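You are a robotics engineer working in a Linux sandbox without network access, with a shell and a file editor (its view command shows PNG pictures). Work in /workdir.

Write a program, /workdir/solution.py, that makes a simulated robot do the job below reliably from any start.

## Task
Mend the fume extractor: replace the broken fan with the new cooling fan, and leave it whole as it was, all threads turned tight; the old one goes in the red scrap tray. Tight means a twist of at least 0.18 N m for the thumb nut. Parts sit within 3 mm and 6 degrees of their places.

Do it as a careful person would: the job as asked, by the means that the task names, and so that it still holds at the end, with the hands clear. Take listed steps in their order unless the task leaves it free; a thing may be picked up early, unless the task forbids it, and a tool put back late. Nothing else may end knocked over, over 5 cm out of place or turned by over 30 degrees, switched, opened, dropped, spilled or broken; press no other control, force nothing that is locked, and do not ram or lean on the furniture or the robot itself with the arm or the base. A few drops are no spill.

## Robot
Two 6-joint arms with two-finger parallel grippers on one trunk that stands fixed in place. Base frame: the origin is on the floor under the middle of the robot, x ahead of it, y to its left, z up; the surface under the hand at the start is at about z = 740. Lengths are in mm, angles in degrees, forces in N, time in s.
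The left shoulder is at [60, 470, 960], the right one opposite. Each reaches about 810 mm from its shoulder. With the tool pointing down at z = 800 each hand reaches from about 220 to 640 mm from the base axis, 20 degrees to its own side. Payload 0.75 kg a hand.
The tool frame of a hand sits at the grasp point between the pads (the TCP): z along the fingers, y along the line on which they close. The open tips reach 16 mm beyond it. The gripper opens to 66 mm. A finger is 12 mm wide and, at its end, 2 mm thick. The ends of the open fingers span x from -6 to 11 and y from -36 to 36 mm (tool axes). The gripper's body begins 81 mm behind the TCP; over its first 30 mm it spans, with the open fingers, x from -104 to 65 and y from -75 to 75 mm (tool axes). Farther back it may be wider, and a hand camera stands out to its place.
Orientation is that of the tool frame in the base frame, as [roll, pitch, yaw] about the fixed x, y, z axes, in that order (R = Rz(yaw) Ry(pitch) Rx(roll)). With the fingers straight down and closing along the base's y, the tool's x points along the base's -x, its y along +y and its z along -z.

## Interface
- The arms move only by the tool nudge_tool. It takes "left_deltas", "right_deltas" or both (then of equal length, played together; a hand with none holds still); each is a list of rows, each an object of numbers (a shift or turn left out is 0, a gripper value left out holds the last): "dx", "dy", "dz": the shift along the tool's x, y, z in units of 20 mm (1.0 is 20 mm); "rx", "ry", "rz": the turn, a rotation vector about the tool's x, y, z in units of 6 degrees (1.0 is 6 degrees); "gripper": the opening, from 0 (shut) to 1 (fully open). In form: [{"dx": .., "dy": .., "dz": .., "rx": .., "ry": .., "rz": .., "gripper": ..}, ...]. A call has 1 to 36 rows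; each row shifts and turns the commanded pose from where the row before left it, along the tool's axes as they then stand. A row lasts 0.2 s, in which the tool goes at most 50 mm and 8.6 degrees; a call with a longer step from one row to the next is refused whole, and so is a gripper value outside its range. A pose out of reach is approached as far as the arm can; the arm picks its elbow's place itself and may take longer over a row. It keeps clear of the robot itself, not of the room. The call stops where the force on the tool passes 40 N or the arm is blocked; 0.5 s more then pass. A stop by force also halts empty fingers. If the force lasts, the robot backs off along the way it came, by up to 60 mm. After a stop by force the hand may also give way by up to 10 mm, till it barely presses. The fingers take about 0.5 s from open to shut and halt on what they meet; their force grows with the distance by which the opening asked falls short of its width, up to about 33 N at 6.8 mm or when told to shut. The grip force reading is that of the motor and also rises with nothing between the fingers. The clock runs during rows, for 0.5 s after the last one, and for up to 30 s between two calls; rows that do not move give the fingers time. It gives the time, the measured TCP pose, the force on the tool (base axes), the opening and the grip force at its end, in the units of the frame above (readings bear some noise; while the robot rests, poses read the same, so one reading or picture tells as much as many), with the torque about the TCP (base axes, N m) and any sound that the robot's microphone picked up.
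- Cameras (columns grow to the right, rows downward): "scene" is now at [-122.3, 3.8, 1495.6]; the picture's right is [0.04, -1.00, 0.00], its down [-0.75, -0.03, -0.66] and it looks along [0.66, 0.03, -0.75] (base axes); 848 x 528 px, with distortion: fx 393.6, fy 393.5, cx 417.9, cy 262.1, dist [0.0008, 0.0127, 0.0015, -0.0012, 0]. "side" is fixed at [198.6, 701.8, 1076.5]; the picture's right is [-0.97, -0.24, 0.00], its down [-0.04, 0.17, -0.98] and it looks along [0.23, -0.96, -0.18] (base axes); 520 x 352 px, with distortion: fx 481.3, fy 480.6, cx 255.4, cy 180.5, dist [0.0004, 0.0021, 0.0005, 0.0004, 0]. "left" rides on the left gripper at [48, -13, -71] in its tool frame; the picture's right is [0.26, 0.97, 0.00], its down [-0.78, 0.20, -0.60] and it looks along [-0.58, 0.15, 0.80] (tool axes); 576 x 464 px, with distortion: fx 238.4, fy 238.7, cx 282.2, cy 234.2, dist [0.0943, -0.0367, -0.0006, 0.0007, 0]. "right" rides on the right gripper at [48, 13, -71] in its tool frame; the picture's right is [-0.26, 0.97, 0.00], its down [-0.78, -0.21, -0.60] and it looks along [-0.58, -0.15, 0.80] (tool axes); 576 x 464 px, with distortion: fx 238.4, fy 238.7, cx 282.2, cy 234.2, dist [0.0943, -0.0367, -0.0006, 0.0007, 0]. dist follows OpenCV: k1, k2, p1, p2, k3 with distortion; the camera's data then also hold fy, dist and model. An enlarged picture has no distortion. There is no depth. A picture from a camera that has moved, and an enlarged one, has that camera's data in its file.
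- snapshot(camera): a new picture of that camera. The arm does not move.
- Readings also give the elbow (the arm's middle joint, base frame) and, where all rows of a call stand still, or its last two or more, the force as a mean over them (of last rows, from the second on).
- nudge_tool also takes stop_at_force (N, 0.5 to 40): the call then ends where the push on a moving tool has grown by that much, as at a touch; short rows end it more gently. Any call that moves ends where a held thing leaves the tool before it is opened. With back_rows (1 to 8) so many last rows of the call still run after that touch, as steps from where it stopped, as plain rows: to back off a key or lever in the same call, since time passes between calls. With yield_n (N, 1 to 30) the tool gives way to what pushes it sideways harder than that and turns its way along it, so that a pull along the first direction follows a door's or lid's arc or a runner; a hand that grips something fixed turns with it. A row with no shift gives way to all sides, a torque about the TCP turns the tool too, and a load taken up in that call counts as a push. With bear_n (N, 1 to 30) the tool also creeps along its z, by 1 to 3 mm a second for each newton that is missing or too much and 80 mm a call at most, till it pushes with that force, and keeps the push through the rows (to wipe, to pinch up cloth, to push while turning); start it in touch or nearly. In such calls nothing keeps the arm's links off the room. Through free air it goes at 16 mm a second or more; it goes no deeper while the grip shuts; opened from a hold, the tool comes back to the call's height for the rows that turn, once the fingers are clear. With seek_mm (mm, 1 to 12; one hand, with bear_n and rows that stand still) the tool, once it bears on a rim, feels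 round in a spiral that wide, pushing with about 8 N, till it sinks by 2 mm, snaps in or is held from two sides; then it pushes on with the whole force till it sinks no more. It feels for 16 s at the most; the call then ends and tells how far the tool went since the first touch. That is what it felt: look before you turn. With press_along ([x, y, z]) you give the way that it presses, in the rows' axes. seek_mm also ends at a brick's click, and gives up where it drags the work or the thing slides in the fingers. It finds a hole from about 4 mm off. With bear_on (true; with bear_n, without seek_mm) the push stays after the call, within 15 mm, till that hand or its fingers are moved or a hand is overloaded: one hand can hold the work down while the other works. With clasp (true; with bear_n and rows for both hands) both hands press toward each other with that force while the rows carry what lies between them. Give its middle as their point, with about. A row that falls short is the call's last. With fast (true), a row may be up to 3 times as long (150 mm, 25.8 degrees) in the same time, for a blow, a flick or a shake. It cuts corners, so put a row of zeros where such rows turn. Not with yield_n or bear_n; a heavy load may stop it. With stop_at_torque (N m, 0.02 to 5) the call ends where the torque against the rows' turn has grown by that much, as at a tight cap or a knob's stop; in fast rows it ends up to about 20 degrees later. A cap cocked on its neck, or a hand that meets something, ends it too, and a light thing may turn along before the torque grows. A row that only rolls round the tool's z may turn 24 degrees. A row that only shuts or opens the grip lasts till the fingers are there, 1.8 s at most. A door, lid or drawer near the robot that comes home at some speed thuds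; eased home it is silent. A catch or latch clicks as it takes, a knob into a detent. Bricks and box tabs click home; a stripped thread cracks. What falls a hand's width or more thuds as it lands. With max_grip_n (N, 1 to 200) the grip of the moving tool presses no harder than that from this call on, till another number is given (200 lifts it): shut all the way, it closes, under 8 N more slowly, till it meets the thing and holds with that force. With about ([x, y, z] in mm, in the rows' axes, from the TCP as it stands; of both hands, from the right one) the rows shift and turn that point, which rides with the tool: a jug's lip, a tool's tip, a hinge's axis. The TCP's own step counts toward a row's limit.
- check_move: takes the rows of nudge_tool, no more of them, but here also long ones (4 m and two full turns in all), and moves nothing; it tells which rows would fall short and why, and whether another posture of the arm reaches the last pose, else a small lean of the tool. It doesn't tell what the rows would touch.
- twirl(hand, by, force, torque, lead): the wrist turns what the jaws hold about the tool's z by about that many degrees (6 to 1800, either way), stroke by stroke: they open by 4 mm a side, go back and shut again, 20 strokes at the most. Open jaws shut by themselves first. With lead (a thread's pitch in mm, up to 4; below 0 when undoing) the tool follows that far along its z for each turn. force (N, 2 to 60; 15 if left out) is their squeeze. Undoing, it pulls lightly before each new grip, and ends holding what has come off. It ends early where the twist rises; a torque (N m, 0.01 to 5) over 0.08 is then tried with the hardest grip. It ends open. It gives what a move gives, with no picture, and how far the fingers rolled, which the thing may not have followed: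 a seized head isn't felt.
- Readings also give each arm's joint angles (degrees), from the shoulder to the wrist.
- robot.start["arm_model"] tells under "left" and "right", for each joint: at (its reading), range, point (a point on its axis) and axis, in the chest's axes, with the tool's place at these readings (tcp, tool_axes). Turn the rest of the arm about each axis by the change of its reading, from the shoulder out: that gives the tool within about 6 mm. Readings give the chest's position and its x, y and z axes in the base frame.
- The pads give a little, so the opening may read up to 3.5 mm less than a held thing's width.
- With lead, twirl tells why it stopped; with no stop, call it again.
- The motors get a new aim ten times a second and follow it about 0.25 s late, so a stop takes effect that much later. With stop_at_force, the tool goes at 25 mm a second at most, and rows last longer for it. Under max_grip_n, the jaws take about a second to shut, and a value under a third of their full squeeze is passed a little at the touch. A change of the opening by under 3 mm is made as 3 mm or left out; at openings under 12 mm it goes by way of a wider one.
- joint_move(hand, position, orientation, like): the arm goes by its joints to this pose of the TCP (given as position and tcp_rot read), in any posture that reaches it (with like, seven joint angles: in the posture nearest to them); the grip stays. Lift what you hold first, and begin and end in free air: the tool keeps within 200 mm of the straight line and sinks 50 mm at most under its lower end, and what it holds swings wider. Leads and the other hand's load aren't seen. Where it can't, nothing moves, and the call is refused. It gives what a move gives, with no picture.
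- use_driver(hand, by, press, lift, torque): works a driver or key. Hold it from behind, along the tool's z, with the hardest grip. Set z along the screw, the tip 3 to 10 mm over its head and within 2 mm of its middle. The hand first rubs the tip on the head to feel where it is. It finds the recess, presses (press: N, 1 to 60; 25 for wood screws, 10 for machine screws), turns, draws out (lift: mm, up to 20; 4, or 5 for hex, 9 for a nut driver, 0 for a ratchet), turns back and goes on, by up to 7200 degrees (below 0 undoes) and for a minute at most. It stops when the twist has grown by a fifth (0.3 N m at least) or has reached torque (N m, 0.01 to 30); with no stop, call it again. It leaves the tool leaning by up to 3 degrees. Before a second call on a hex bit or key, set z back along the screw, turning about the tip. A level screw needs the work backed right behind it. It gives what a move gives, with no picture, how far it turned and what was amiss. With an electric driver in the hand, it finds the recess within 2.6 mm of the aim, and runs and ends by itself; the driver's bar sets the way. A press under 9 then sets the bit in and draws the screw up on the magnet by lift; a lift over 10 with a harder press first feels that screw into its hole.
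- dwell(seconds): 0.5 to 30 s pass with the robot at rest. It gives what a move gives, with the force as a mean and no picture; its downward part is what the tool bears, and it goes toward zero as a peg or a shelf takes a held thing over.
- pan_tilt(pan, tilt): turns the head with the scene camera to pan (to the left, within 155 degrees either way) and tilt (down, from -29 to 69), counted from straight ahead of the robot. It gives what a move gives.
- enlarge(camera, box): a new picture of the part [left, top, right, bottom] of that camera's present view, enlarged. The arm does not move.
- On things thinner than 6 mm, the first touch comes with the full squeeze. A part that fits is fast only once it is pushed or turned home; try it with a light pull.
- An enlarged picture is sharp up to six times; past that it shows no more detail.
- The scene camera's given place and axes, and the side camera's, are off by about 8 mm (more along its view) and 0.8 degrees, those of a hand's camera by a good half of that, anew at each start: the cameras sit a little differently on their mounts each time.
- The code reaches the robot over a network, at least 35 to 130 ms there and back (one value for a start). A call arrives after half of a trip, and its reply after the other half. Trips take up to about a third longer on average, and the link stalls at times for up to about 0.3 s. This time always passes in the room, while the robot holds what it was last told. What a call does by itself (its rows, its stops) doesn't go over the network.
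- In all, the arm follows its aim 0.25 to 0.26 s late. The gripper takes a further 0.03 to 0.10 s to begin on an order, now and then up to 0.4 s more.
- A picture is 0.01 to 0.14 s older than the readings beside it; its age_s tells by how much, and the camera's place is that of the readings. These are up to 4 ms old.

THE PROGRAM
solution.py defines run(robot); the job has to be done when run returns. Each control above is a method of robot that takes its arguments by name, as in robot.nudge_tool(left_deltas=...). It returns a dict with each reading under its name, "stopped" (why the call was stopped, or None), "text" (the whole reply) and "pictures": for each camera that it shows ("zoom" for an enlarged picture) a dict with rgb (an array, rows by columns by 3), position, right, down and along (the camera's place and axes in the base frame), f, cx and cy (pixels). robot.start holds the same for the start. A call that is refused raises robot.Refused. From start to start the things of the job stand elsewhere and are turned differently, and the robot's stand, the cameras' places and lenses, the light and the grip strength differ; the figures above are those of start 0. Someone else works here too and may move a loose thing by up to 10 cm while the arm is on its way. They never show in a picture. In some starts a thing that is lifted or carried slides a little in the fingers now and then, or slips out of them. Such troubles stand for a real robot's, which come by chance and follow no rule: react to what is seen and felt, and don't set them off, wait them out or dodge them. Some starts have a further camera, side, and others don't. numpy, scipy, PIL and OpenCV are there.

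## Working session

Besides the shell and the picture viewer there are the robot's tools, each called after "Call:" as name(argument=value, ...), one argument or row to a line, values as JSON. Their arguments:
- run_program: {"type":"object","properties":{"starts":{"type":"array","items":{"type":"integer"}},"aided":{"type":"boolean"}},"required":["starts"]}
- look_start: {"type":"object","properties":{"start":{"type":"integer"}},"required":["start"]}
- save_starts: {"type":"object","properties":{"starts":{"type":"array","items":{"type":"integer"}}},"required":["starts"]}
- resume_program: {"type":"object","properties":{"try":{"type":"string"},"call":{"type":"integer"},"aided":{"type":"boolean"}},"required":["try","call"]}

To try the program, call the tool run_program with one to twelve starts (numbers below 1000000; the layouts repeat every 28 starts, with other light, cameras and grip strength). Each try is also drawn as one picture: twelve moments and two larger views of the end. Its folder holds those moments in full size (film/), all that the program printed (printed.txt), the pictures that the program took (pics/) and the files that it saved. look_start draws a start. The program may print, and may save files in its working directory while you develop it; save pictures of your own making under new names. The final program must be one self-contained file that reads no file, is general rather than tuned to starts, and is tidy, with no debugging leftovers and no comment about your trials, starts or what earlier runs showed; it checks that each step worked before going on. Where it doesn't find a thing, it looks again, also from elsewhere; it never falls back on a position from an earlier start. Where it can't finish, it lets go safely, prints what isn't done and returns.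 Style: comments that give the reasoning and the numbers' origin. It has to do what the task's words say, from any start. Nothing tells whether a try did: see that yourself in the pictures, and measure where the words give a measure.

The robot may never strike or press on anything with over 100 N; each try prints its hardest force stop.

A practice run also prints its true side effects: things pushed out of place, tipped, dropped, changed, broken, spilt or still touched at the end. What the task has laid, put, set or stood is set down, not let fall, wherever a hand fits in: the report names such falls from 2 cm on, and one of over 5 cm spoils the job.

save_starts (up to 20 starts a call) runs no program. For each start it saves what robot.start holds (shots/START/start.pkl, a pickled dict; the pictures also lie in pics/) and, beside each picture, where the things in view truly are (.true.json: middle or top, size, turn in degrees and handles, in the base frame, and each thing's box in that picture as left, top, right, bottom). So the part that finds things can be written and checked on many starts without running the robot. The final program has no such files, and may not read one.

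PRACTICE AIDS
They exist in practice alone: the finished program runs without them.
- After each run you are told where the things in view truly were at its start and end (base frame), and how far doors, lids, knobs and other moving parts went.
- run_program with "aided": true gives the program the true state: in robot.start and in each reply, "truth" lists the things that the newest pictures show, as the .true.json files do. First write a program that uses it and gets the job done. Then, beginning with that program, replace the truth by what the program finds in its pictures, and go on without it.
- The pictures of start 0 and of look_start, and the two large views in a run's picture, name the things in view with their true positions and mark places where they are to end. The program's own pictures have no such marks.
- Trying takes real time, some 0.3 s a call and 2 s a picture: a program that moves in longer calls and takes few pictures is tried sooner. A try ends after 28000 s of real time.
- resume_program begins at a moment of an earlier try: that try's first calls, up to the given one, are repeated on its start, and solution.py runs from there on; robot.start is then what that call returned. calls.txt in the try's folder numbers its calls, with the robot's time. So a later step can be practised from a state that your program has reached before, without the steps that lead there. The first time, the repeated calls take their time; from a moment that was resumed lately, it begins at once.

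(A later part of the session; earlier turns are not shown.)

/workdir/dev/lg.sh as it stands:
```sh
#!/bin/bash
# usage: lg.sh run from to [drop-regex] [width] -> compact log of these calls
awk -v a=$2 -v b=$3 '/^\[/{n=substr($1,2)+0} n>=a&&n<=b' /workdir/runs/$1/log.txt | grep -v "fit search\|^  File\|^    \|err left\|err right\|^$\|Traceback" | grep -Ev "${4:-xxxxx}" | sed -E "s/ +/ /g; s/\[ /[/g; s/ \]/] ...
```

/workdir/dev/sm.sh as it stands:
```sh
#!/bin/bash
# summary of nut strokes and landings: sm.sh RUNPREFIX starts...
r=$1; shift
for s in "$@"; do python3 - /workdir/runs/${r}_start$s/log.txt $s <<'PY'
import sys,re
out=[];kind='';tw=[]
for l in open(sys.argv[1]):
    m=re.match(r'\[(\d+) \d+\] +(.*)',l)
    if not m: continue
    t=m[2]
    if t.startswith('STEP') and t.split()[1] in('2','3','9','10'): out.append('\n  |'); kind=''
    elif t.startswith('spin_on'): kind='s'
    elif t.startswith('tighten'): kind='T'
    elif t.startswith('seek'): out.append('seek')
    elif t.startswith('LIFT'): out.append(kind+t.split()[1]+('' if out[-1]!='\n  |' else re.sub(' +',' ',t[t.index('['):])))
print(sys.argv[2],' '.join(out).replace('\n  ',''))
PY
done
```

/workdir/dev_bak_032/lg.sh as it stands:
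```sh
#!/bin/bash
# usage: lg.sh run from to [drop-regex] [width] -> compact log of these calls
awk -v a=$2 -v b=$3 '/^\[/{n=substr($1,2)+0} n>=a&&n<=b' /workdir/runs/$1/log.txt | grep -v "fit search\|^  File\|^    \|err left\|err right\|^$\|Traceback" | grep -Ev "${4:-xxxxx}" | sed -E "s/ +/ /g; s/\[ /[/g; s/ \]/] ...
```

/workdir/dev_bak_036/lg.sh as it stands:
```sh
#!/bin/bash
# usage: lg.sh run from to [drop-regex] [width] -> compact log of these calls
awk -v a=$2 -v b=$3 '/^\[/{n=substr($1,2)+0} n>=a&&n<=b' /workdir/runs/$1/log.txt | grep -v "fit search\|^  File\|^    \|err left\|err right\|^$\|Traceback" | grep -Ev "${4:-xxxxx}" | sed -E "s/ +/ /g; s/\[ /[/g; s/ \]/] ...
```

Call:
run_program(
  starts=[14,21,42,49,18,19,23,28,29,30],
  aided=true,
)

```text
start 14: the program ran to its end; ended at 299 s after 148 calls; force stops 0; side effects: none; picture: runs/040_start14/film.png
truly, at the start (base frame, mm): fume extractor base middle [481.0, 97.0, 797.0], turned 5.0 degrees; cooling fan middle [524.0, -121.0, 756.0], turned 145.0 degrees; fan shroud middle [481.0, 97.0, 800.0], turned 5.0 degrees; carbon filter middle [481.0, 97.0, 818.0], turned 5.0 degrees; intake grille middle [481.0, 97.0, 830.0], turned 5.0 degrees; thumb nut middle [416.0, 91.0, 842.0], turned 5.0 degrees; thumb nut middle [546.0, 102.0, 842.0], turned 5.0 degrees; red scrap tray top [673.0, -178.0, 752.0], turned 165.0 degrees; grey parts board middle [555.0, 74.0, 744.0], turned -45.0 degrees; orange cloth middle [373.0, 552.0, 766.0], its own corners [[263.0, 501.0, 741.0], [380.0, 582.0, 741.0], [528.0, 597.0, 741.0], [304.0, 541.0, 800.0]], 19% lying open; fume extractor leaflet middle [746.0, 265.0, 873.0], turned -45.0 degrees
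truly, at the end (base frame, mm): fume extractor base middle [434.0, 125.0, 797.0], turned 42.0 degrees; cooling fan middle [416.0, 108.0, 798.0], turned 42.0 degrees; cooling fan middle [524.0, -121.0, 756.0], turned 145.0 degrees; fan shroud middle [367.0, 278.0, 760.0], turned 45.0 degrees; carbon filter middle [367.0, 278.0, 778.0], turned 45.0 degrees; intake grille middle [367.0, 278.0, 790.0], turned 45.0 degrees; thumb nut middle [288.0, 163.0, 755.0], turned -112.0 degrees; thumb nut middle [539.0, 252.0, 755.0], turned -18.0 degrees; broken fan middle [454.0, 142.0, 798.0], turned 42.0 degrees; red scrap tray top [673.0, -178.0, 752.0], turned 165.0 degrees; orange cloth middle [373.0, 552.0, 766.0], its own corners [[263.0, 501.0, 741.0], [380.0, 582.0, 741.0], [528.0, 597.0, 741.0], [304.0, 541.0, 800.0]], 19% lying open
1@18 2@30 3@78 4@123 5@141 6@144 Trying again, since no hand can bring the broken fan to its place.
Trying again, since no hand can bring the broken fan to its place.
Trying again, since no hand can bring the broken fan to its place.
Trying again, since no hand can bring the broken fan to its place.
FAILED 6 put the broken fan in the scrap tray 148 Trouble('no hand can bring the broken fan to its place')
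extractor[454 136 748  41] scrap[ 689 -171  748  164] cover[387 289 748  45] new[ 542 -110  747   54] broken[473 153 788  41] sound[435 119 788  41] thumb[308 177 748 -45] thumb[557 260 748  45]

start 21: the program ran to its end; ended at 871 s after 532 calls; force stops 0; side effects: none; picture: runs/040_start21/film.png
truly, at the start (base frame, mm): fume extractor base middle [496.0, 93.0, 797.0], turned -18.0 degrees; cooling fan middle [452.0, -41.0, 757.0], turned -26.0 degrees; fan shroud middle [496.0, 93.0, 800.0], turned -18.0 degrees; carbon filter middle [496.0, 93.0, 818.0], turned -18.0 degrees; intake grille middle [496.0, 93.0, 830.0], turned -18.0 degrees; thumb nut middle [434.0, 113.0, 842.0], turned -18.0 degrees; thumb nut middle [558.0, 74.0, 842.0], turned -18.0 degrees; red scrap tray top [608.0, -130.0, 752.0], turned 83.0 degrees; grey parts board middle [484.0, 145.0, 744.0], turned -45.0 degrees; red scrap tray middle [608.0, -130.0, 763.0], turned 83.0 degrees; fume extractor leaflet middle [691.0, 313.0, 873.0], turned -44.0 degrees
truly, at the end (base frame, mm): fume extractor base middle [503.0, 108.0, 797.0], turned -17.0 degrees; cooling fan middle [528.0, 100.0, 798.0], turned 163.0 degrees; fan shroud middle [503.0, 107.0, 800.0], turned -16.0 degrees; carbon filter middle [503.0, 108.0, 818.0], turned -16.0 degrees; intake grille middle [503.0, 108.0, 830.0], turned -16.0 degrees; thumb nut middle [441.0, 126.0, 842.0], turned 84.0 degrees; thumb nut middle [566.0, 89.0, 842.0], turned 15.0 degrees; broken fan middle [610.0, -128.0, 762.0], turned -143.0 degrees; red scrap tray top [608.0, -130.0, 752.0], turned 83.0 degrees; orange cloth middle [302.0, 623.0, 766.0], its own corners [[192.0, 572.0, 741.0], [309.0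, 653.0, 741.0], [457.0, 668.0, 741.0], [233.0, 612.0, 800.0]], 19% lying open; grey parts board middle [484.0, 145.0, 744.0], turned -45.0 degrees; fume extractor leaflet middle [691.0, 313.0, 873.0], turned -44.0 degrees; keypad leaflet middle [671.0, 643.0, 873.0], turned -45.0 degrees
1@18 2@29 3@77 4@122 5@140 6@143 7@181 8@232 9@264 10@396 11@518 12@529 13@532

start 42: the program ran to its end; ended at 52 s after 52 calls; force stops 0; side effects: none; picture: runs/040_start42/film.png
truly, at the start (base frame, mm): fume extractor base middle [481.0, 97.0, 797.0], turned 5.0 degrees; cooling fan middle [524.0, -121.0, 756.0], turned 145.0 degrees; fan shroud middle [481.0, 97.0, 800.0], turned 5.0 degrees; carbon filter middle [481.0, 97.0, 818.0], turned 5.0 degrees; intake grille middle [481.0, 97.0, 830.0], turned 5.0 degrees; thumb nut middle [416.0, 91.0, 842.0], turned 5.0 degrees; thumb nut middle [546.0, 102.0, 842.0], turned 5.0 degrees; red scrap tray top [673.0, -178.0, 752.0], turned 165.0 degrees; grey parts board middle [555.0, 74.0, 744.0], turned -45.0 degrees
truly, at the end (base frame, mm): fume extractor base middle [481.0, 97.0, 797.0], turned 5.0 degrees; cooling fan middle [524.0, -121.0, 756.0], turned 145.0 degrees; fan shroud middle [481.0, 97.0, 800.0], turned 5.0 degrees; carbon filter middle [481.0, 97.0, 818.0], turned 5.0 degrees; intake grille middle [481.0, 97.0, 830.0], turned 5.0 degrees; thumb nut middle [416.0, 91.0, 842.0], turned 5.0 degrees; thumb nut middle [546.0, 102.0, 842.0], turned 5.0 degrees; red scrap tray top [673.0, -178.0, 752.0], turned 165.0 degrees; orange cloth middle [373.0, 552.0, 766.0], its own corners [[263.0, 501.0, 741.0], [380.0, 582.0, 741.0], [528.0, 597.0, 741.0], [304.0, 541.0,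 800.0]], 19% lying open
Trying again, since the right hand can't reach [430. -25. 930.].
Trying again, since the right hand can't reach [430. -25. 930.].
Trying again, since the right hand can't reach [430. -25. 930.].
Trying again, since the right hand can't reach [430. -25. 930.].
FAILED 0 find the things 52 Trouble("the right hand can't reach [430. -25. 930.]")
extractor[459 115 748   5] cover[459 115 788   5] thumb[395 110 835   5] thumb[524 121 835   5]

start 49: the program ran to its end; ended at 894 s after 556 calls; force stops 0; side effects: none; picture: runs/040_start49/film.png
truly, at the start (base frame, mm): fume extractor base middle [496.0, 93.0, 797.0], turned -18.0 degrees; cooling fan middle [452.0, -41.0, 757.0], turned -26.0 degrees; fan shroud middle [496.0, 93.0, 800.0], turned -18.0 degrees; carbon filter middle [496.0, 93.0, 818.0], turned -18.0 degrees; intake grille middle [496.0, 93.0, 830.0], turned -18.0 degrees; thumb nut middle [434.0, 113.0, 842.0], turned -18.0 degrees; thumb nut middle [558.0, 74.0, 842.0], turned -18.0 degrees; red scrap tray top [608.0, -130.0, 752.0], turned 83.0 degrees; grey parts board middle [484.0, 145.0, 744.0], turned -45.0 degrees; red scrap tray middle [608.0, -130.0, 763.0], turned 83.0 degrees
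truly, at the end (base frame, mm): fume extractor base middle [498.0, 99.0, 797.0], turned -17.0 degrees; cooling fan middle [522.0, 91.0, 798.0], turned -107.0 degrees; fan shroud middle [497.0, 100.0, 800.0], turned -17.0 degrees; carbon filter middle [497.0, 100.0, 818.0], turned -17.0 degrees; intake grille middle [497.0, 100.0, 830.0], turned -17.0 degrees; thumb nut middle [435.0, 118.0, 842.0], turned 42.0 degrees; thumb nut middle [560.0, 80.0, 842.0], turned -85.0 degrees; broken fan middle [610.0, -128.0, 762.0], turned -142.0 degrees; red scrap tray top [608.0, -130.0, 752.0], turned 83.0 degrees; orange cloth middle [302.0, 623.0, 766.0], its own corners [[192.0, 572.0, 741.0], [309.0, 653.0, 741.0], [457.0, 668.0, 741.0], [233.0, 612.0, 800.0]], 19% lying open; grey parts board middle [484.0, 145.0, 744.0], turned -45.0 degrees; fume extractor leaflet middle [691.0, 313.0, 873.0], turned -44.0 degrees; keypad leaflet middle [671.0, 643.0, 873.0], turned -45.0 degrees
1@18 2@31 3@78 4@121 5@139 6@142 7@181 8@234 9@275 10@400 11@541 12@553 13@556

start 18: the program ran to its end; ended at 837 s after 513 calls; force stops 0; side effects: none; picture: runs/040_start18/film.png
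truly, at the start (base frame, mm): fume extractor base middle [471.0, -80.0, 797.0], turned -107.0 degrees; cooling fan middle [336.0, -162.0, 758.0], turned -168.0 degrees; fan shroud middle [471.0, -80.0, 800.0], turned -107.0 degrees; carbon filter middle [471.0, -80.0, 818.0], turned -107.0 degrees; intake grille middle [471.0, -80.0, 830.0], turned -107.0 degrees; thumb nut middle [490.0, -18.0, 842.0], turned -107.0 degrees; thumb nut middle [451.0, -142.0, 842.0], turned -107.0 degrees; red scrap tray top [455.0, -324.0, 752.0], turned 113.0 degrees; red scrap tray middle [455.0, -324.0, 763.0], turned 113.0 degrees; grey parts board middle [438.0, -118.0, 744.0], turned -89.0 degrees; fume extractor leaflet middle [711.0, -95.0, 873.0], turned -89.0 degrees
truly, at the end (base frame, mm): fume extractor base middle [447.0, -59.0, 797.0], turned -109.0 degrees; cooling fan middle [440.0, -83.0, 798.0], turned -109.0 degrees; fan shroud middle [448.0, -58.0, 800.0], turned -109.0 degrees; carbon filter middle [448.0, -59.0, 818.0], turned -109.0 degrees; intake grille middle [448.0, -59.0, 830.0], turned -109.0 degrees; thumb nut middle [468.0, 2.0, 842.0], turned 171.0 degrees; thumb nut middle [426.0, -121.0, 842.0], turned -7.0 degrees; broken fan middle [455.0, -324.0, 762.0], turned -157.0 degrees; red scrap tray top [455.0, -324.0, 752.0], turned 113.0 degrees; red scrap tray middle [455.0, -324.0, 763.0], turned 113.0 degrees; grey parts board middle [438.0, -118.0, 744.0], turned -89.0 degrees; orange cloth middle [654.0, 377.0, 766.0], its own corners [[540.0, 419.0, 741.0], [680.0, 393.0, 741.0], [796.0, 299.0, 741.0], [598.0, 418.0, 800.0]], 19% lying open
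1@18 2@29 3@76 4@118 5@137 6@140 7@158 8@190 9@234 10@366 11@494 12@510 13@513

start 19: the program ran to its end; ended at 895 s after 582 calls; force stops 0; side effects: none; picture: runs/040_start19/film.png
truly, at the start (base frame, mm): fume extractor base middle [408.0, -42.0, 797.0], turned -111.0 degrees; cooling fan middle [309.0, -230.0, 758.0], turned 122.0 degrees; fan shroud middle [408.0, -42.0, 800.0], turned -111.0 degrees; carbon filter middle [408.0, -42.0, 818.0], turned -111.0 degrees; intake grille middle [408.0, -42.0, 830.0], turned -111.0 degrees; thumb nut middle [432.0, 19.0, 842.0], turned -111.0 degrees; thumb nut middle [385.0, -102.0, 842.0], turned -111.0 degrees; red scrap tray top [346.0, -364.0, 752.0], turned 169.0 degrees; grey parts board middle [380.0, -88.0, 744.0], turned -89.0 degrees; fume extractor leaflet middle [651.0, -62.0, 873.0], turned -90.0 degrees; red scrap tray middle [346.0, -364.0, 763.0], turned 169.0 degrees; orange cloth middle [604.0, 377.0, 766.0], its own corners [[490.0, 419.0, 741.0], [630.0, 393.0, 741.0], [746.0, 299.0, 741.0], [548.0, 418.0, 800.0]], 19% lying open
truly, at the end (base frame, mm): fume extractor base middle [342.0, -46.0, 797.0], turned -118.0 degrees; cooling fan middle [330.0, -70.0, 798.0], turned 152.0 degrees; fan shroud middle [342.0, -47.0, 800.0], turned -118.0 degrees; carbon filter middle [342.0, -47.0, 818.0], turned -118.0 degrees; intake grille middle [342.0, -47.0, 830.0], turned -118.0 degrees; thumb nut middle [372.0, 11.0, 842.0], turned -53.0 degrees; thumb nut middle [312.0, -104.0, 844.0], turned -159.0 degrees; broken fan middle [337.0, -361.0, 762.0], turned -161.0 degrees; red scrap tray top [346.0, -363.0, 752.0], turned 169.0 degrees; grey parts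 board middle [380.0, -88.0, 744.0], turned -89.0 degrees; red scrap tray middle [346.0, -363.0, 763.0], turned 169.0 degrees; fume extractor leaflet middle [651.0, -62.0, 873.0], turned -90.0 degrees; orange cloth middle [604.0, 377.0, 766.0], its own corners [[490.0, 419.0, 741.0], [630.0, 393.0, 741.0], [746.0, 299.0, 741.0], [548.0, 418.0, 800.0]], 19% lying open
1@18 2@34 3@78 4@122 5@143 6@146 7@165 8@196 9@265 10@407 Trying again, since the right hand was stopped: stopped in row 16 (right hand): the held thing left the tool; the commanded pose is now the measured one.
Trying again, since the thumb nut is not where it should be.
Trying again, since the thumb nut is not where it should be.
Trying again, since the thumb nut is not where it should be.
FAILED 10 screw on the second nut 582 Trouble('the thumb nut is not where it should be')
extractor[354 -55 748  64] scrap[ 345 -366  748  169] cover[354 -55 788  64] new[343 -78 788  64] broken[ 347 -366  753   19] sound[365 -32 788  64] thumb[ 328 -125  855   64] thumb[383   4 835  64]

start 23: the program ran to its end; ended at 840 s after 499 calls; force stops 0; side effects: none; picture: runs/040_start23/film.png
truly, at the start (base frame, mm): fume extractor base middle [421.0, 7.0, 797.0], turned -77.0 degrees; cooling fan middle [305.0, -115.0, 758.0], turned 70.0 degrees; fan shroud middle [421.0, 7.0, 800.0], turned -77.0 degrees; carbon filter middle [421.0, 7.0, 818.0], turned -77.0 degrees; intake grille middle [421.0, 7.0, 830.0], turned -77.0 degrees; thumb nut middle [406.0, 70.0, 842.0], turned -77.0 degrees; thumb nut middle [436.0, -56.0, 842.0], turned -77.0 degrees; red scrap tray top [503.0, -285.0, 752.0], turned -91.0 degrees; grey parts board middle [447.0, -39.0, 744.0], turned -91.0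 degrees; red scrap tray middle [503.0, -285.0, 763.0], turned -91.0 degrees; fume extractor leaflet middle [715.0, -40.0, 873.0], turned -90.0 degrees
truly, at the end (base frame, mm): fume extractor base middle [409.0, 8.0, 797.0], turned -81.0 degrees; cooling fan middle [414.0, -17.0, 798.0], turned 9.0 degrees; fan shroud middle [410.0, 9.0, 800.0], turned -80.0 degrees; carbon filter middle [410.0, 9.0, 818.0], turned -80.0 degrees; intake grille middle [410.0, 9.0, 830.0], turned -80.0 degrees; thumb nut middle [399.0, 72.0, 842.0], turned 22.0 degrees; thumb nut middle [420.0, -56.0, 842.0], turned -12.0 degrees; broken fan middle [504.0, -283.0, 762.0], turned 29.0 degrees; red scrap tray top [503.0, -285.0, 752.0], turned -91.0 degrees; red scrap tray middle [503.0, -285.0, 763.0], turned -91.0 degrees; orange cloth middle [654.0, 427.0, 766.0], its own corners [[540.0, 469.0, 741.0], [680.0, 443.0, 741.0], [796.0, 349.0, 741.0], [598.0, 468.0, 800.0]], 19% lying open
1@18 2@33 3@83 4@128 5@146 6@149 7@167 8@197 9@226 10@357 11@482 12@496 13@499

start 28: the program ran to its end; ended at 841 s after 532 calls; force stops 0; side effects: none; picture: runs/040_start28/film.png
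truly, at the start (base frame, mm): fume extractor base middle [479.0, 77.0, 797.0], turned -127.0 degrees; cooling fan middle [346.0, -87.0, 758.0], turned 75.0 degrees; fan shroud middle [479.0, 77.0, 800.0], turned -127.0 degrees; carbon filter middle [479.0, 77.0, 818.0], turned -127.0 degrees; intake grille middle [479.0, 77.0, 830.0], turned -127.0 degrees; thumb nut middle [519.0, 129.0, 842.0], turned -127.0 degrees; thumb nut middle [440.0, 26.0, 842.0], turned -127.0 degrees; red scrap tray top [501.0, -282.0, 752.0], turned -91.0 degrees; red scrap tray middle [501.0, -282.0, 763.0], turned -91.0 degrees; grey parts board middle [445.0, -37.0, 744.0], turned -91.0 degrees; fume extractor leaflet middle [715.0, -40.0, 873.0], turned -90.0 degrees
truly, at the end (base frame, mm): fume extractor base middle [475.0, 74.0, 797.0], turned -128.0 degrees; cooling fan middle [460.0, 55.0, 798.0], turned 52.0 degrees; fan shroud middle [476.0, 74.0, 800.0], turned -128.0 degrees; carbon filter middle [476.0, 74.0, 818.0], turned -128.0 degrees; intake grille middle [476.0, 74.0, 830.0], turned -128.0 degrees; thumb nut middle [515.0, 126.0, 842.0], turned 50.0 degrees; thumb nut middle [435.0, 23.0, 842.0], turned 44.0 degrees; broken fan middle [503.0, -282.0, 762.0], turned 29.0 degrees; red scrap tray top [502.0, -282.0, 752.0], turned -91.0 degrees; red scrap tray middle [502.0, -282.0, 763.0], turned -91.0 degrees; orange cloth middle [654.0, 427.0, 766.0], its own corners [[540.0, 469.0, 741.0], [680.0, 443.0, 741.0], [796.0, 349.0, 741.0], [598.0, 468.0, 800.0]], 19% lying open
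1@18 2@33 3@79 4@127 5@145 6@148 7@168 8@201 9@251 10@388 11@516 12@529 13@532

start 29: the program ran to its end; ended at 868 s after 592 calls; force stops 0; side effects: none; picture: runs/040_start29/film.png
truly, at the start (base frame, mm): fume extractor base middle [461.0, -62.0, 797.0], turned -101.0 degrees; cooling fan middle [300.0, -72.0, 758.0], turned 40.0 degrees; fan shroud middle [461.0, -62.0, 800.0], turned -101.0 degrees; carbon filter middle [461.0, -62.0, 818.0], turned -101.0 degrees; intake grille middle [461.0, -62.0, 830.0], turned -101.0 degrees; thumb nut middle [473.0, 1.0, 842.0], turned -101.0 degrees; thumb nut middle [449.0, -126.0, 842.0], turned -101.0 degrees; red scrap tray top [503.0, -264.0, 752.0], turned -89.0 degrees; red scrap tray middle [503.0, -264.0, 763.0], turned -89.0 degrees; grey parts board middle [437.0, -21.0, 744.0], turned -89.0 degrees
truly, at the end (base frame, mm): fume extractor base middle [460.0, -64.0, 797.0], turned -99.0 degrees; cooling fan middle [456.0, -89.0, 798.0], turned 81.0 degrees; fan shroud middle [459.0, -64.0, 800.0], turned -100.0 degrees; carbon filter middle [459.0, -64.0, 818.0], turned -100.0 degrees; intake grille middle [459.0, -64.0, 830.0], turned -100.0 degrees; thumb nut middle [470.0, 0.0, 842.0], turned -17.0 degrees; thumb nut middle [449.0, -128.0, 842.0], turned 94.0 degrees; broken fan middle [495.0, -264.0, 762.0], turned -149.0 degrees; red scrap tray top [502.0, -264.0, 752.0], turned -89.0 degrees; red scrap tray middle [502.0, -264.0, 763.0], turned -89.0 degrees; orange cloth middle [654.0, 427.0, 766.0], its own corners [[540.0, 469.0, 741.0], [680.0, 443.0, 741.0], [796.0, 349.0, 741.0], [598.0, 468.0, 800.0]], 19% lying open
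1@18 2@29 3@78 4@127 5@147 6@150 7@168 8@204 9@234 10@362 11@578 12@589 13@592

start 30: the program ran to its end; ended at 805 s after 509 calls; force stops 0; side effects: none; picture: runs/040_start30/film.png
truly, at the start (base frame, mm): fume extractor base middle [468.0, 71.0, 797.0], turned -50.0 degrees; cooling fan middle [301.0, -93.0, 758.0], turned 117.0 degrees; fan shroud middle [468.0, 71.0, 800.0], turned -50.0 degrees; carbon filter middle [468.0, 71.0, 818.0], turned -50.0 degrees; intake grille middle [468.0, 71.0, 830.0], turned -50.0 degrees; thumb nut middle [427.0, 122.0, 842.0], turned -50.0 degrees; thumb nut middle [510.0, 21.0, 842.0], turned -50.0 degrees; red scrap tray top [414.0, -332.0, 752.0], turned 90.0 degrees; grey parts board middle [446.0, -57.0, 744.0], turned -90.0 degrees; red scrap tray middle [414.0, -332.0, 763.0], turned 90.0 degrees; orange cloth middle [654.0, 377.0, 766.0], its own corners [[540.0, 419.0, 741.0], [680.0, 393.0, 741.0], [796.0, 299.0, 741.0], [598.0, 418.0, 800.0]], 19% lying open
truly, at the end (base frame, mm): fume extractor base middle [465.0, 73.0, 797.0], turned -51.0 degrees; cooling fan middle [481.0, 54.0, 798.0], turned 129.0 degrees; fan shroud middle [466.0, 73.0, 800.0], turned -52.0 degrees; carbon filter middle [465.0, 73.0, 818.0], turned -52.0 degrees; intake grille middle [465.0, 73.0, 830.0], turned -52.0 degrees; thumb nut middle [424.0, 124.0, 842.0], turned 4.0 degrees; thumb nut middle [505.0, 23.0, 842.0], turned 151.0 degrees; broken fan middle [416.0, -331.0, 762.0], turned -165.0 degrees; red scrap tray top [414.0, -331.0, 752.0], turned 90.0 degrees; red scrap tray middle [414.0, -331.0, 763.0], turned 90.0 degrees; orange cloth middle [654.0, 377.0, 766.0], its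 own corners [[540.0, 419.0, 741.0], [680.0, 393.0, 741.0], [796.0, 299.0, 741.0], [598.0, 418.0, 800.0]], 19% lying open; grey parts board middle [446.0, -57.0, 744.0], turned -90.0 degrees
1@18 2@29 3@74 4@118 5@136 6@139 7@157 8@189 9@233 10@366 11@494 12@506 13@509
```

```bash
cd /workdir/dev; ./sm.sh 040 21 49 18 19 23 28 29 30; ./lg.sh 040_start19 415 422 "xxx" 130 | sed -E 's/(filter|grille|fan|tray|shroud|broken)\[\S+ ?//g'; ./lg.sh 040_start18 494 513 "xxx" 150 | sed -E 's/(filter|grille|fan|tray|shroud|broken|nut)\[\S+ ?//g'; grep "DONE" ../runs/040_start18/log.txt | head -1 | cut -c1-100
```

```text
21 | 0.0[-0.1 -0. ] 0.9 1.6 2.5 3.3 4.0 5.4 6.1 6.1 7.0 | 0.0[-0.2 -0. ] 1.0 1.3 2.2 3.0 3.7 4.6 5.3 5.5 5.6 | seek 5.8 s4.9 s4.0 s3.4 s2.3 s1.5 T0.9 T-0.2 T-0.3 | 5.8[0.1 0.3] s5.2 s4.4 s3.9 s3.0 s2.3 T1.5 T0.8 T0.5
49 | -0.0[-0.1 0.2] 1.3 2.1 3.5 3.6 4.4 5.7 5.8 6.4 | 0.0[-0.2 -0.1] 1.4 1.7 2.6 3.3 4.2 4.9 5.7 5.8 5.8 | 5.8[-0.7 0.4] s5.1 s4.6 s3.4 s2.4 s1.6 T0.9 T0.3 T-0.3 | 5.8[-0.7 -0.7] s4.7 s3.4 s2.7 s2.1 s0.9 T0.5 T-0.3 T-0.7
18 | 0.0[ 0.2 -0.1] 0.6 1.5 2.4 3.1 3.9 4.6 5.6 5.4 6.3 | 0.0[ 0. -0.] 0.7 1.5 2.3 3.2 4.0 4.8 5.5 5.2 6.1 | 5.8[-0.6 -0.3] s4.8 s4.0 s3.2 s2.8 s1.9 T1.2 T0.4 T0.2 | 5.8[-0.4 0.1] s5.4 s4.5 s3.6 s2.8 s2.0 T1.1 T0.3 T-0.2
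19 | -0.0[0.3 0. ] 0.7 1.5 2.2 3.0 3.9 4.7 5.4 6.4 5.6 | 0.0[ 0. -0.1] 1.1 1.9 2.6 3.4 4.2 5.0 5.7 5.8 6.4 | 5.8[0.8 1. ] s5.2 s4.3 s3.4 s2.9 s1.9 T1.3 T0.4 T0.4 | seek 5.8 s13.0 s13.2 s13.4 s13.4 T11.2 T10.3 T17.7 T19.4 T19.8 T20.0 T19.8
23 | 0.0[ 0.2 -0.1] 0.8 1.8 2.5 3.3 4.1 5.0 5.7 6.6 5.9 | -0.0[-0. -0.1] 0.9 1.6 2.5 3.4 4.2 5.0 5.7 6.4 6.5 | 5.8[-0.3 0.5] s4.9 s4.1 s3.4 s2.4 s1.5 T0.7 T-0.1 T-0.3 | 5.8[-0. 0.7] s5.0 s4.2 s3.4 s2.5 s1.8 T0.8 T0.1 T-0.1
28 | 0.0[ 0.2 -0.1] 0.6 1.5 2.3 3.2 3.9 5.0 5.4 5.5 5.9 | -0.0[-0. -0.1] 0.6 1.4 2.3 3.1 3.9 4.7 5.5 5.5 5.6 | 5.8[0. 1.] s4.9 s4.0 s3.2 s2.4 s1.7 T0.9 T0.3 T-0.4 | 5.8[0.3 0.5] s5.1 s4.3 s3.5 s2.8 s1.9 T1.3 T0.5 T0.4
29 | -0.0[ 0.2 -0.1] 0.9 1.6 2.5 3.3 4.0 4.9 5.8 5.7 6.5 | 0.0[-0. -0.1] 0.8 1.6 2.3 3.2 4.0 4.8 5.8 6.3 5.7 | 5.8[-0.7 -0.2] s4.8 s4.0 s3.2 s2.3 s1.5 T0.7 T0.3 T-0.4 | seek 5.8 s5.2 s4.7 T4.0 T3.0 T2.3 T1.6 T0.6 T0.3
30 | 0.0[ 0.2 -0.1] 0.6 1.6 2.3 3.2 3.9 5.0 5.9 6.3 5.9 | 0.0[-0.1 -0.1] 0.8 1.6 2.4 3.3 4.2 5.0 6.0 6.7 7.0 | 5.8[0.5 0.5] s4.9 s4.1 s3.3 s2.5 s1.7 T0.8 T0.0 T-0.2 | 5.8[0.5 0.6] s5.6 s4.8 s3.9 s2.9 s2.2 T1.4 T0.7 T0.1
415 r 2 [437.3 -130.9 785.5] F [1.2 1.1 -3.3] Tz 0.01 gap 38.1 
416 r 2 [438.4 -131.2 786.] F [2. 2.6 -2.2] Tz -0.05 gap 38.1 
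417 r 5 [438.7 -129.7 761.1] F [2.1 1.5 7.3] Tz 0.01 gap 38.1 
418 r 2 [0] [439.2 -128.8 761.2] F [0.7 0.1 -0.4] Tz -0.01 gap 23.3 
418 lift right
419 r 5 [441.7 -127.2 781.4] F [0.2 -0.1 -4.7] Tz 0.03 gap 23.3 
420 fit find_load thumb nut 0.88 49 [0.7 0.4 0.8 -0.9 -0.3 -0.7]
420 load [3.1 -0.1 16.4] tilt 1
420 T nut[439,-135,775]/-6/1
421 r 14 [327.5 -82.9 919.3] F [3.2 8.8 -0.2] Tz 0.02 gap 23.3 
422 fit find_load thumb nut 0.89 50 [-0.2 0.4 -0.2 1.4 0.6 0.]
422 load [2.7 0. 16.6] tilt 1
422 fit look extractor 0.94 154 [1.1 2.5 -0.4 0.8 -0.7 0.7]
422 T nut[322,-91,914]/-21/2
494 DONE extractor[340 8 748 76] scrap[453 -315 748 113] cover[340 8 788 76] new[334 -16 788 76] -315 753 23] sound[346 33 788 76] thumb[32
494 STEP 11 slide the extractor back
494 slide
494 grasp right extractor
495 r 21 [66] [334.4 -27.3 911.3] F [-3.5 -7.5 -1.5] Tz 0.04 gap 66.0 
496 fit look extractor 0.91 499 [-0.9 -1.9 0. -0.3 0.2 -0.1]
497 r 6 [336. -27.4 875.] F [0.5 -0.1 2.1] Tz -0.06 gap 66.0 
498 fit look extractor 0.88 479 [0.6 -0.4 0.1 -0.2 -0. -0.1]
499 r 12 [336.3 -26.9 813.] F [0.9 1.9 2.6] Tz -0.02 gap 66.0 
500 r 2 [0] [335. -26.7 812.2] F [-2.6 -5.1 1.1] Tz -0.01 gap 56.9 
501 r 32 [468.8 -110.9 814.] F [-10.7 -8. -9.5] Tz -0.01 gap 56.9 
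502 r 4 [452. -92.1 815.5] F [-9.4 -8.4 -10.4] Tz 0.01 gap 56.9 
503 r 5 [471.7 -111.3 814.7] F [-4.2 -2. -8.4] Tz 0.12 gap 56.9 
504 r 4 [448. -89.4 814.9] F [6.1 4.7 -10.5] Tz -0.03 gap 56.9 
505 r 6 [476.4 -117.8 814.] F [-6.4 -4. -9.1] Tz 0.02 gap 56.9 
506 r 6 [456.4 -96.6 814.2] F [0.9 -5.8 -8.5] Tz -0.25 gap 56.9 q6 -29.9 
506 release right extractor
507 r 2 [66] [444.7 -85.1 813.] F [6.2 8.4 0.1] Tz 0.0 gap 66.0 
508 r 11 [445.9 -85.3 880.3] F [0.2 0.2 -3.2] Tz 0.03 gap 66.0 
509 fit look extractor 0.91 493 [6.3 17.7 -0.5 0.1 0.1 2.6]
509 T base[447,-59,797]/-109/0 
510 DONE extractor[455 -56 748 70] scrap[453 -315 748 113] cover[455 -56 788 70] new[447 -81 788 70] -315 753 23] sound[464 -32 788 70] thu
510 STEP 12 clear the hands
510 survey
511 r 15 [304.4 -420.3 975.3] F [4.7 0.8 1.5] Tz 0.0 gap 66.0 
512 fit survey extractor 0.90 648 [4.3 11. -0.9 -0.2 -0.1 0.4]
512 fit survey scrap tray 0.86 246 [0.9 1.1 -1.8 -0.2 -0.7 -0.3]
513 DONE extractor[446 -49 748 71] scrap[452 -315 748 113] cover[446 -49 788 71] new[438 -73 788 71] -315 753 23] sound[455 -25 788 71] thu
[18 26] DONE extractor[469 -70 748  72] scrap[ 453 -315  748  113] cover[469 -70 788  72] new[ 332 -
```

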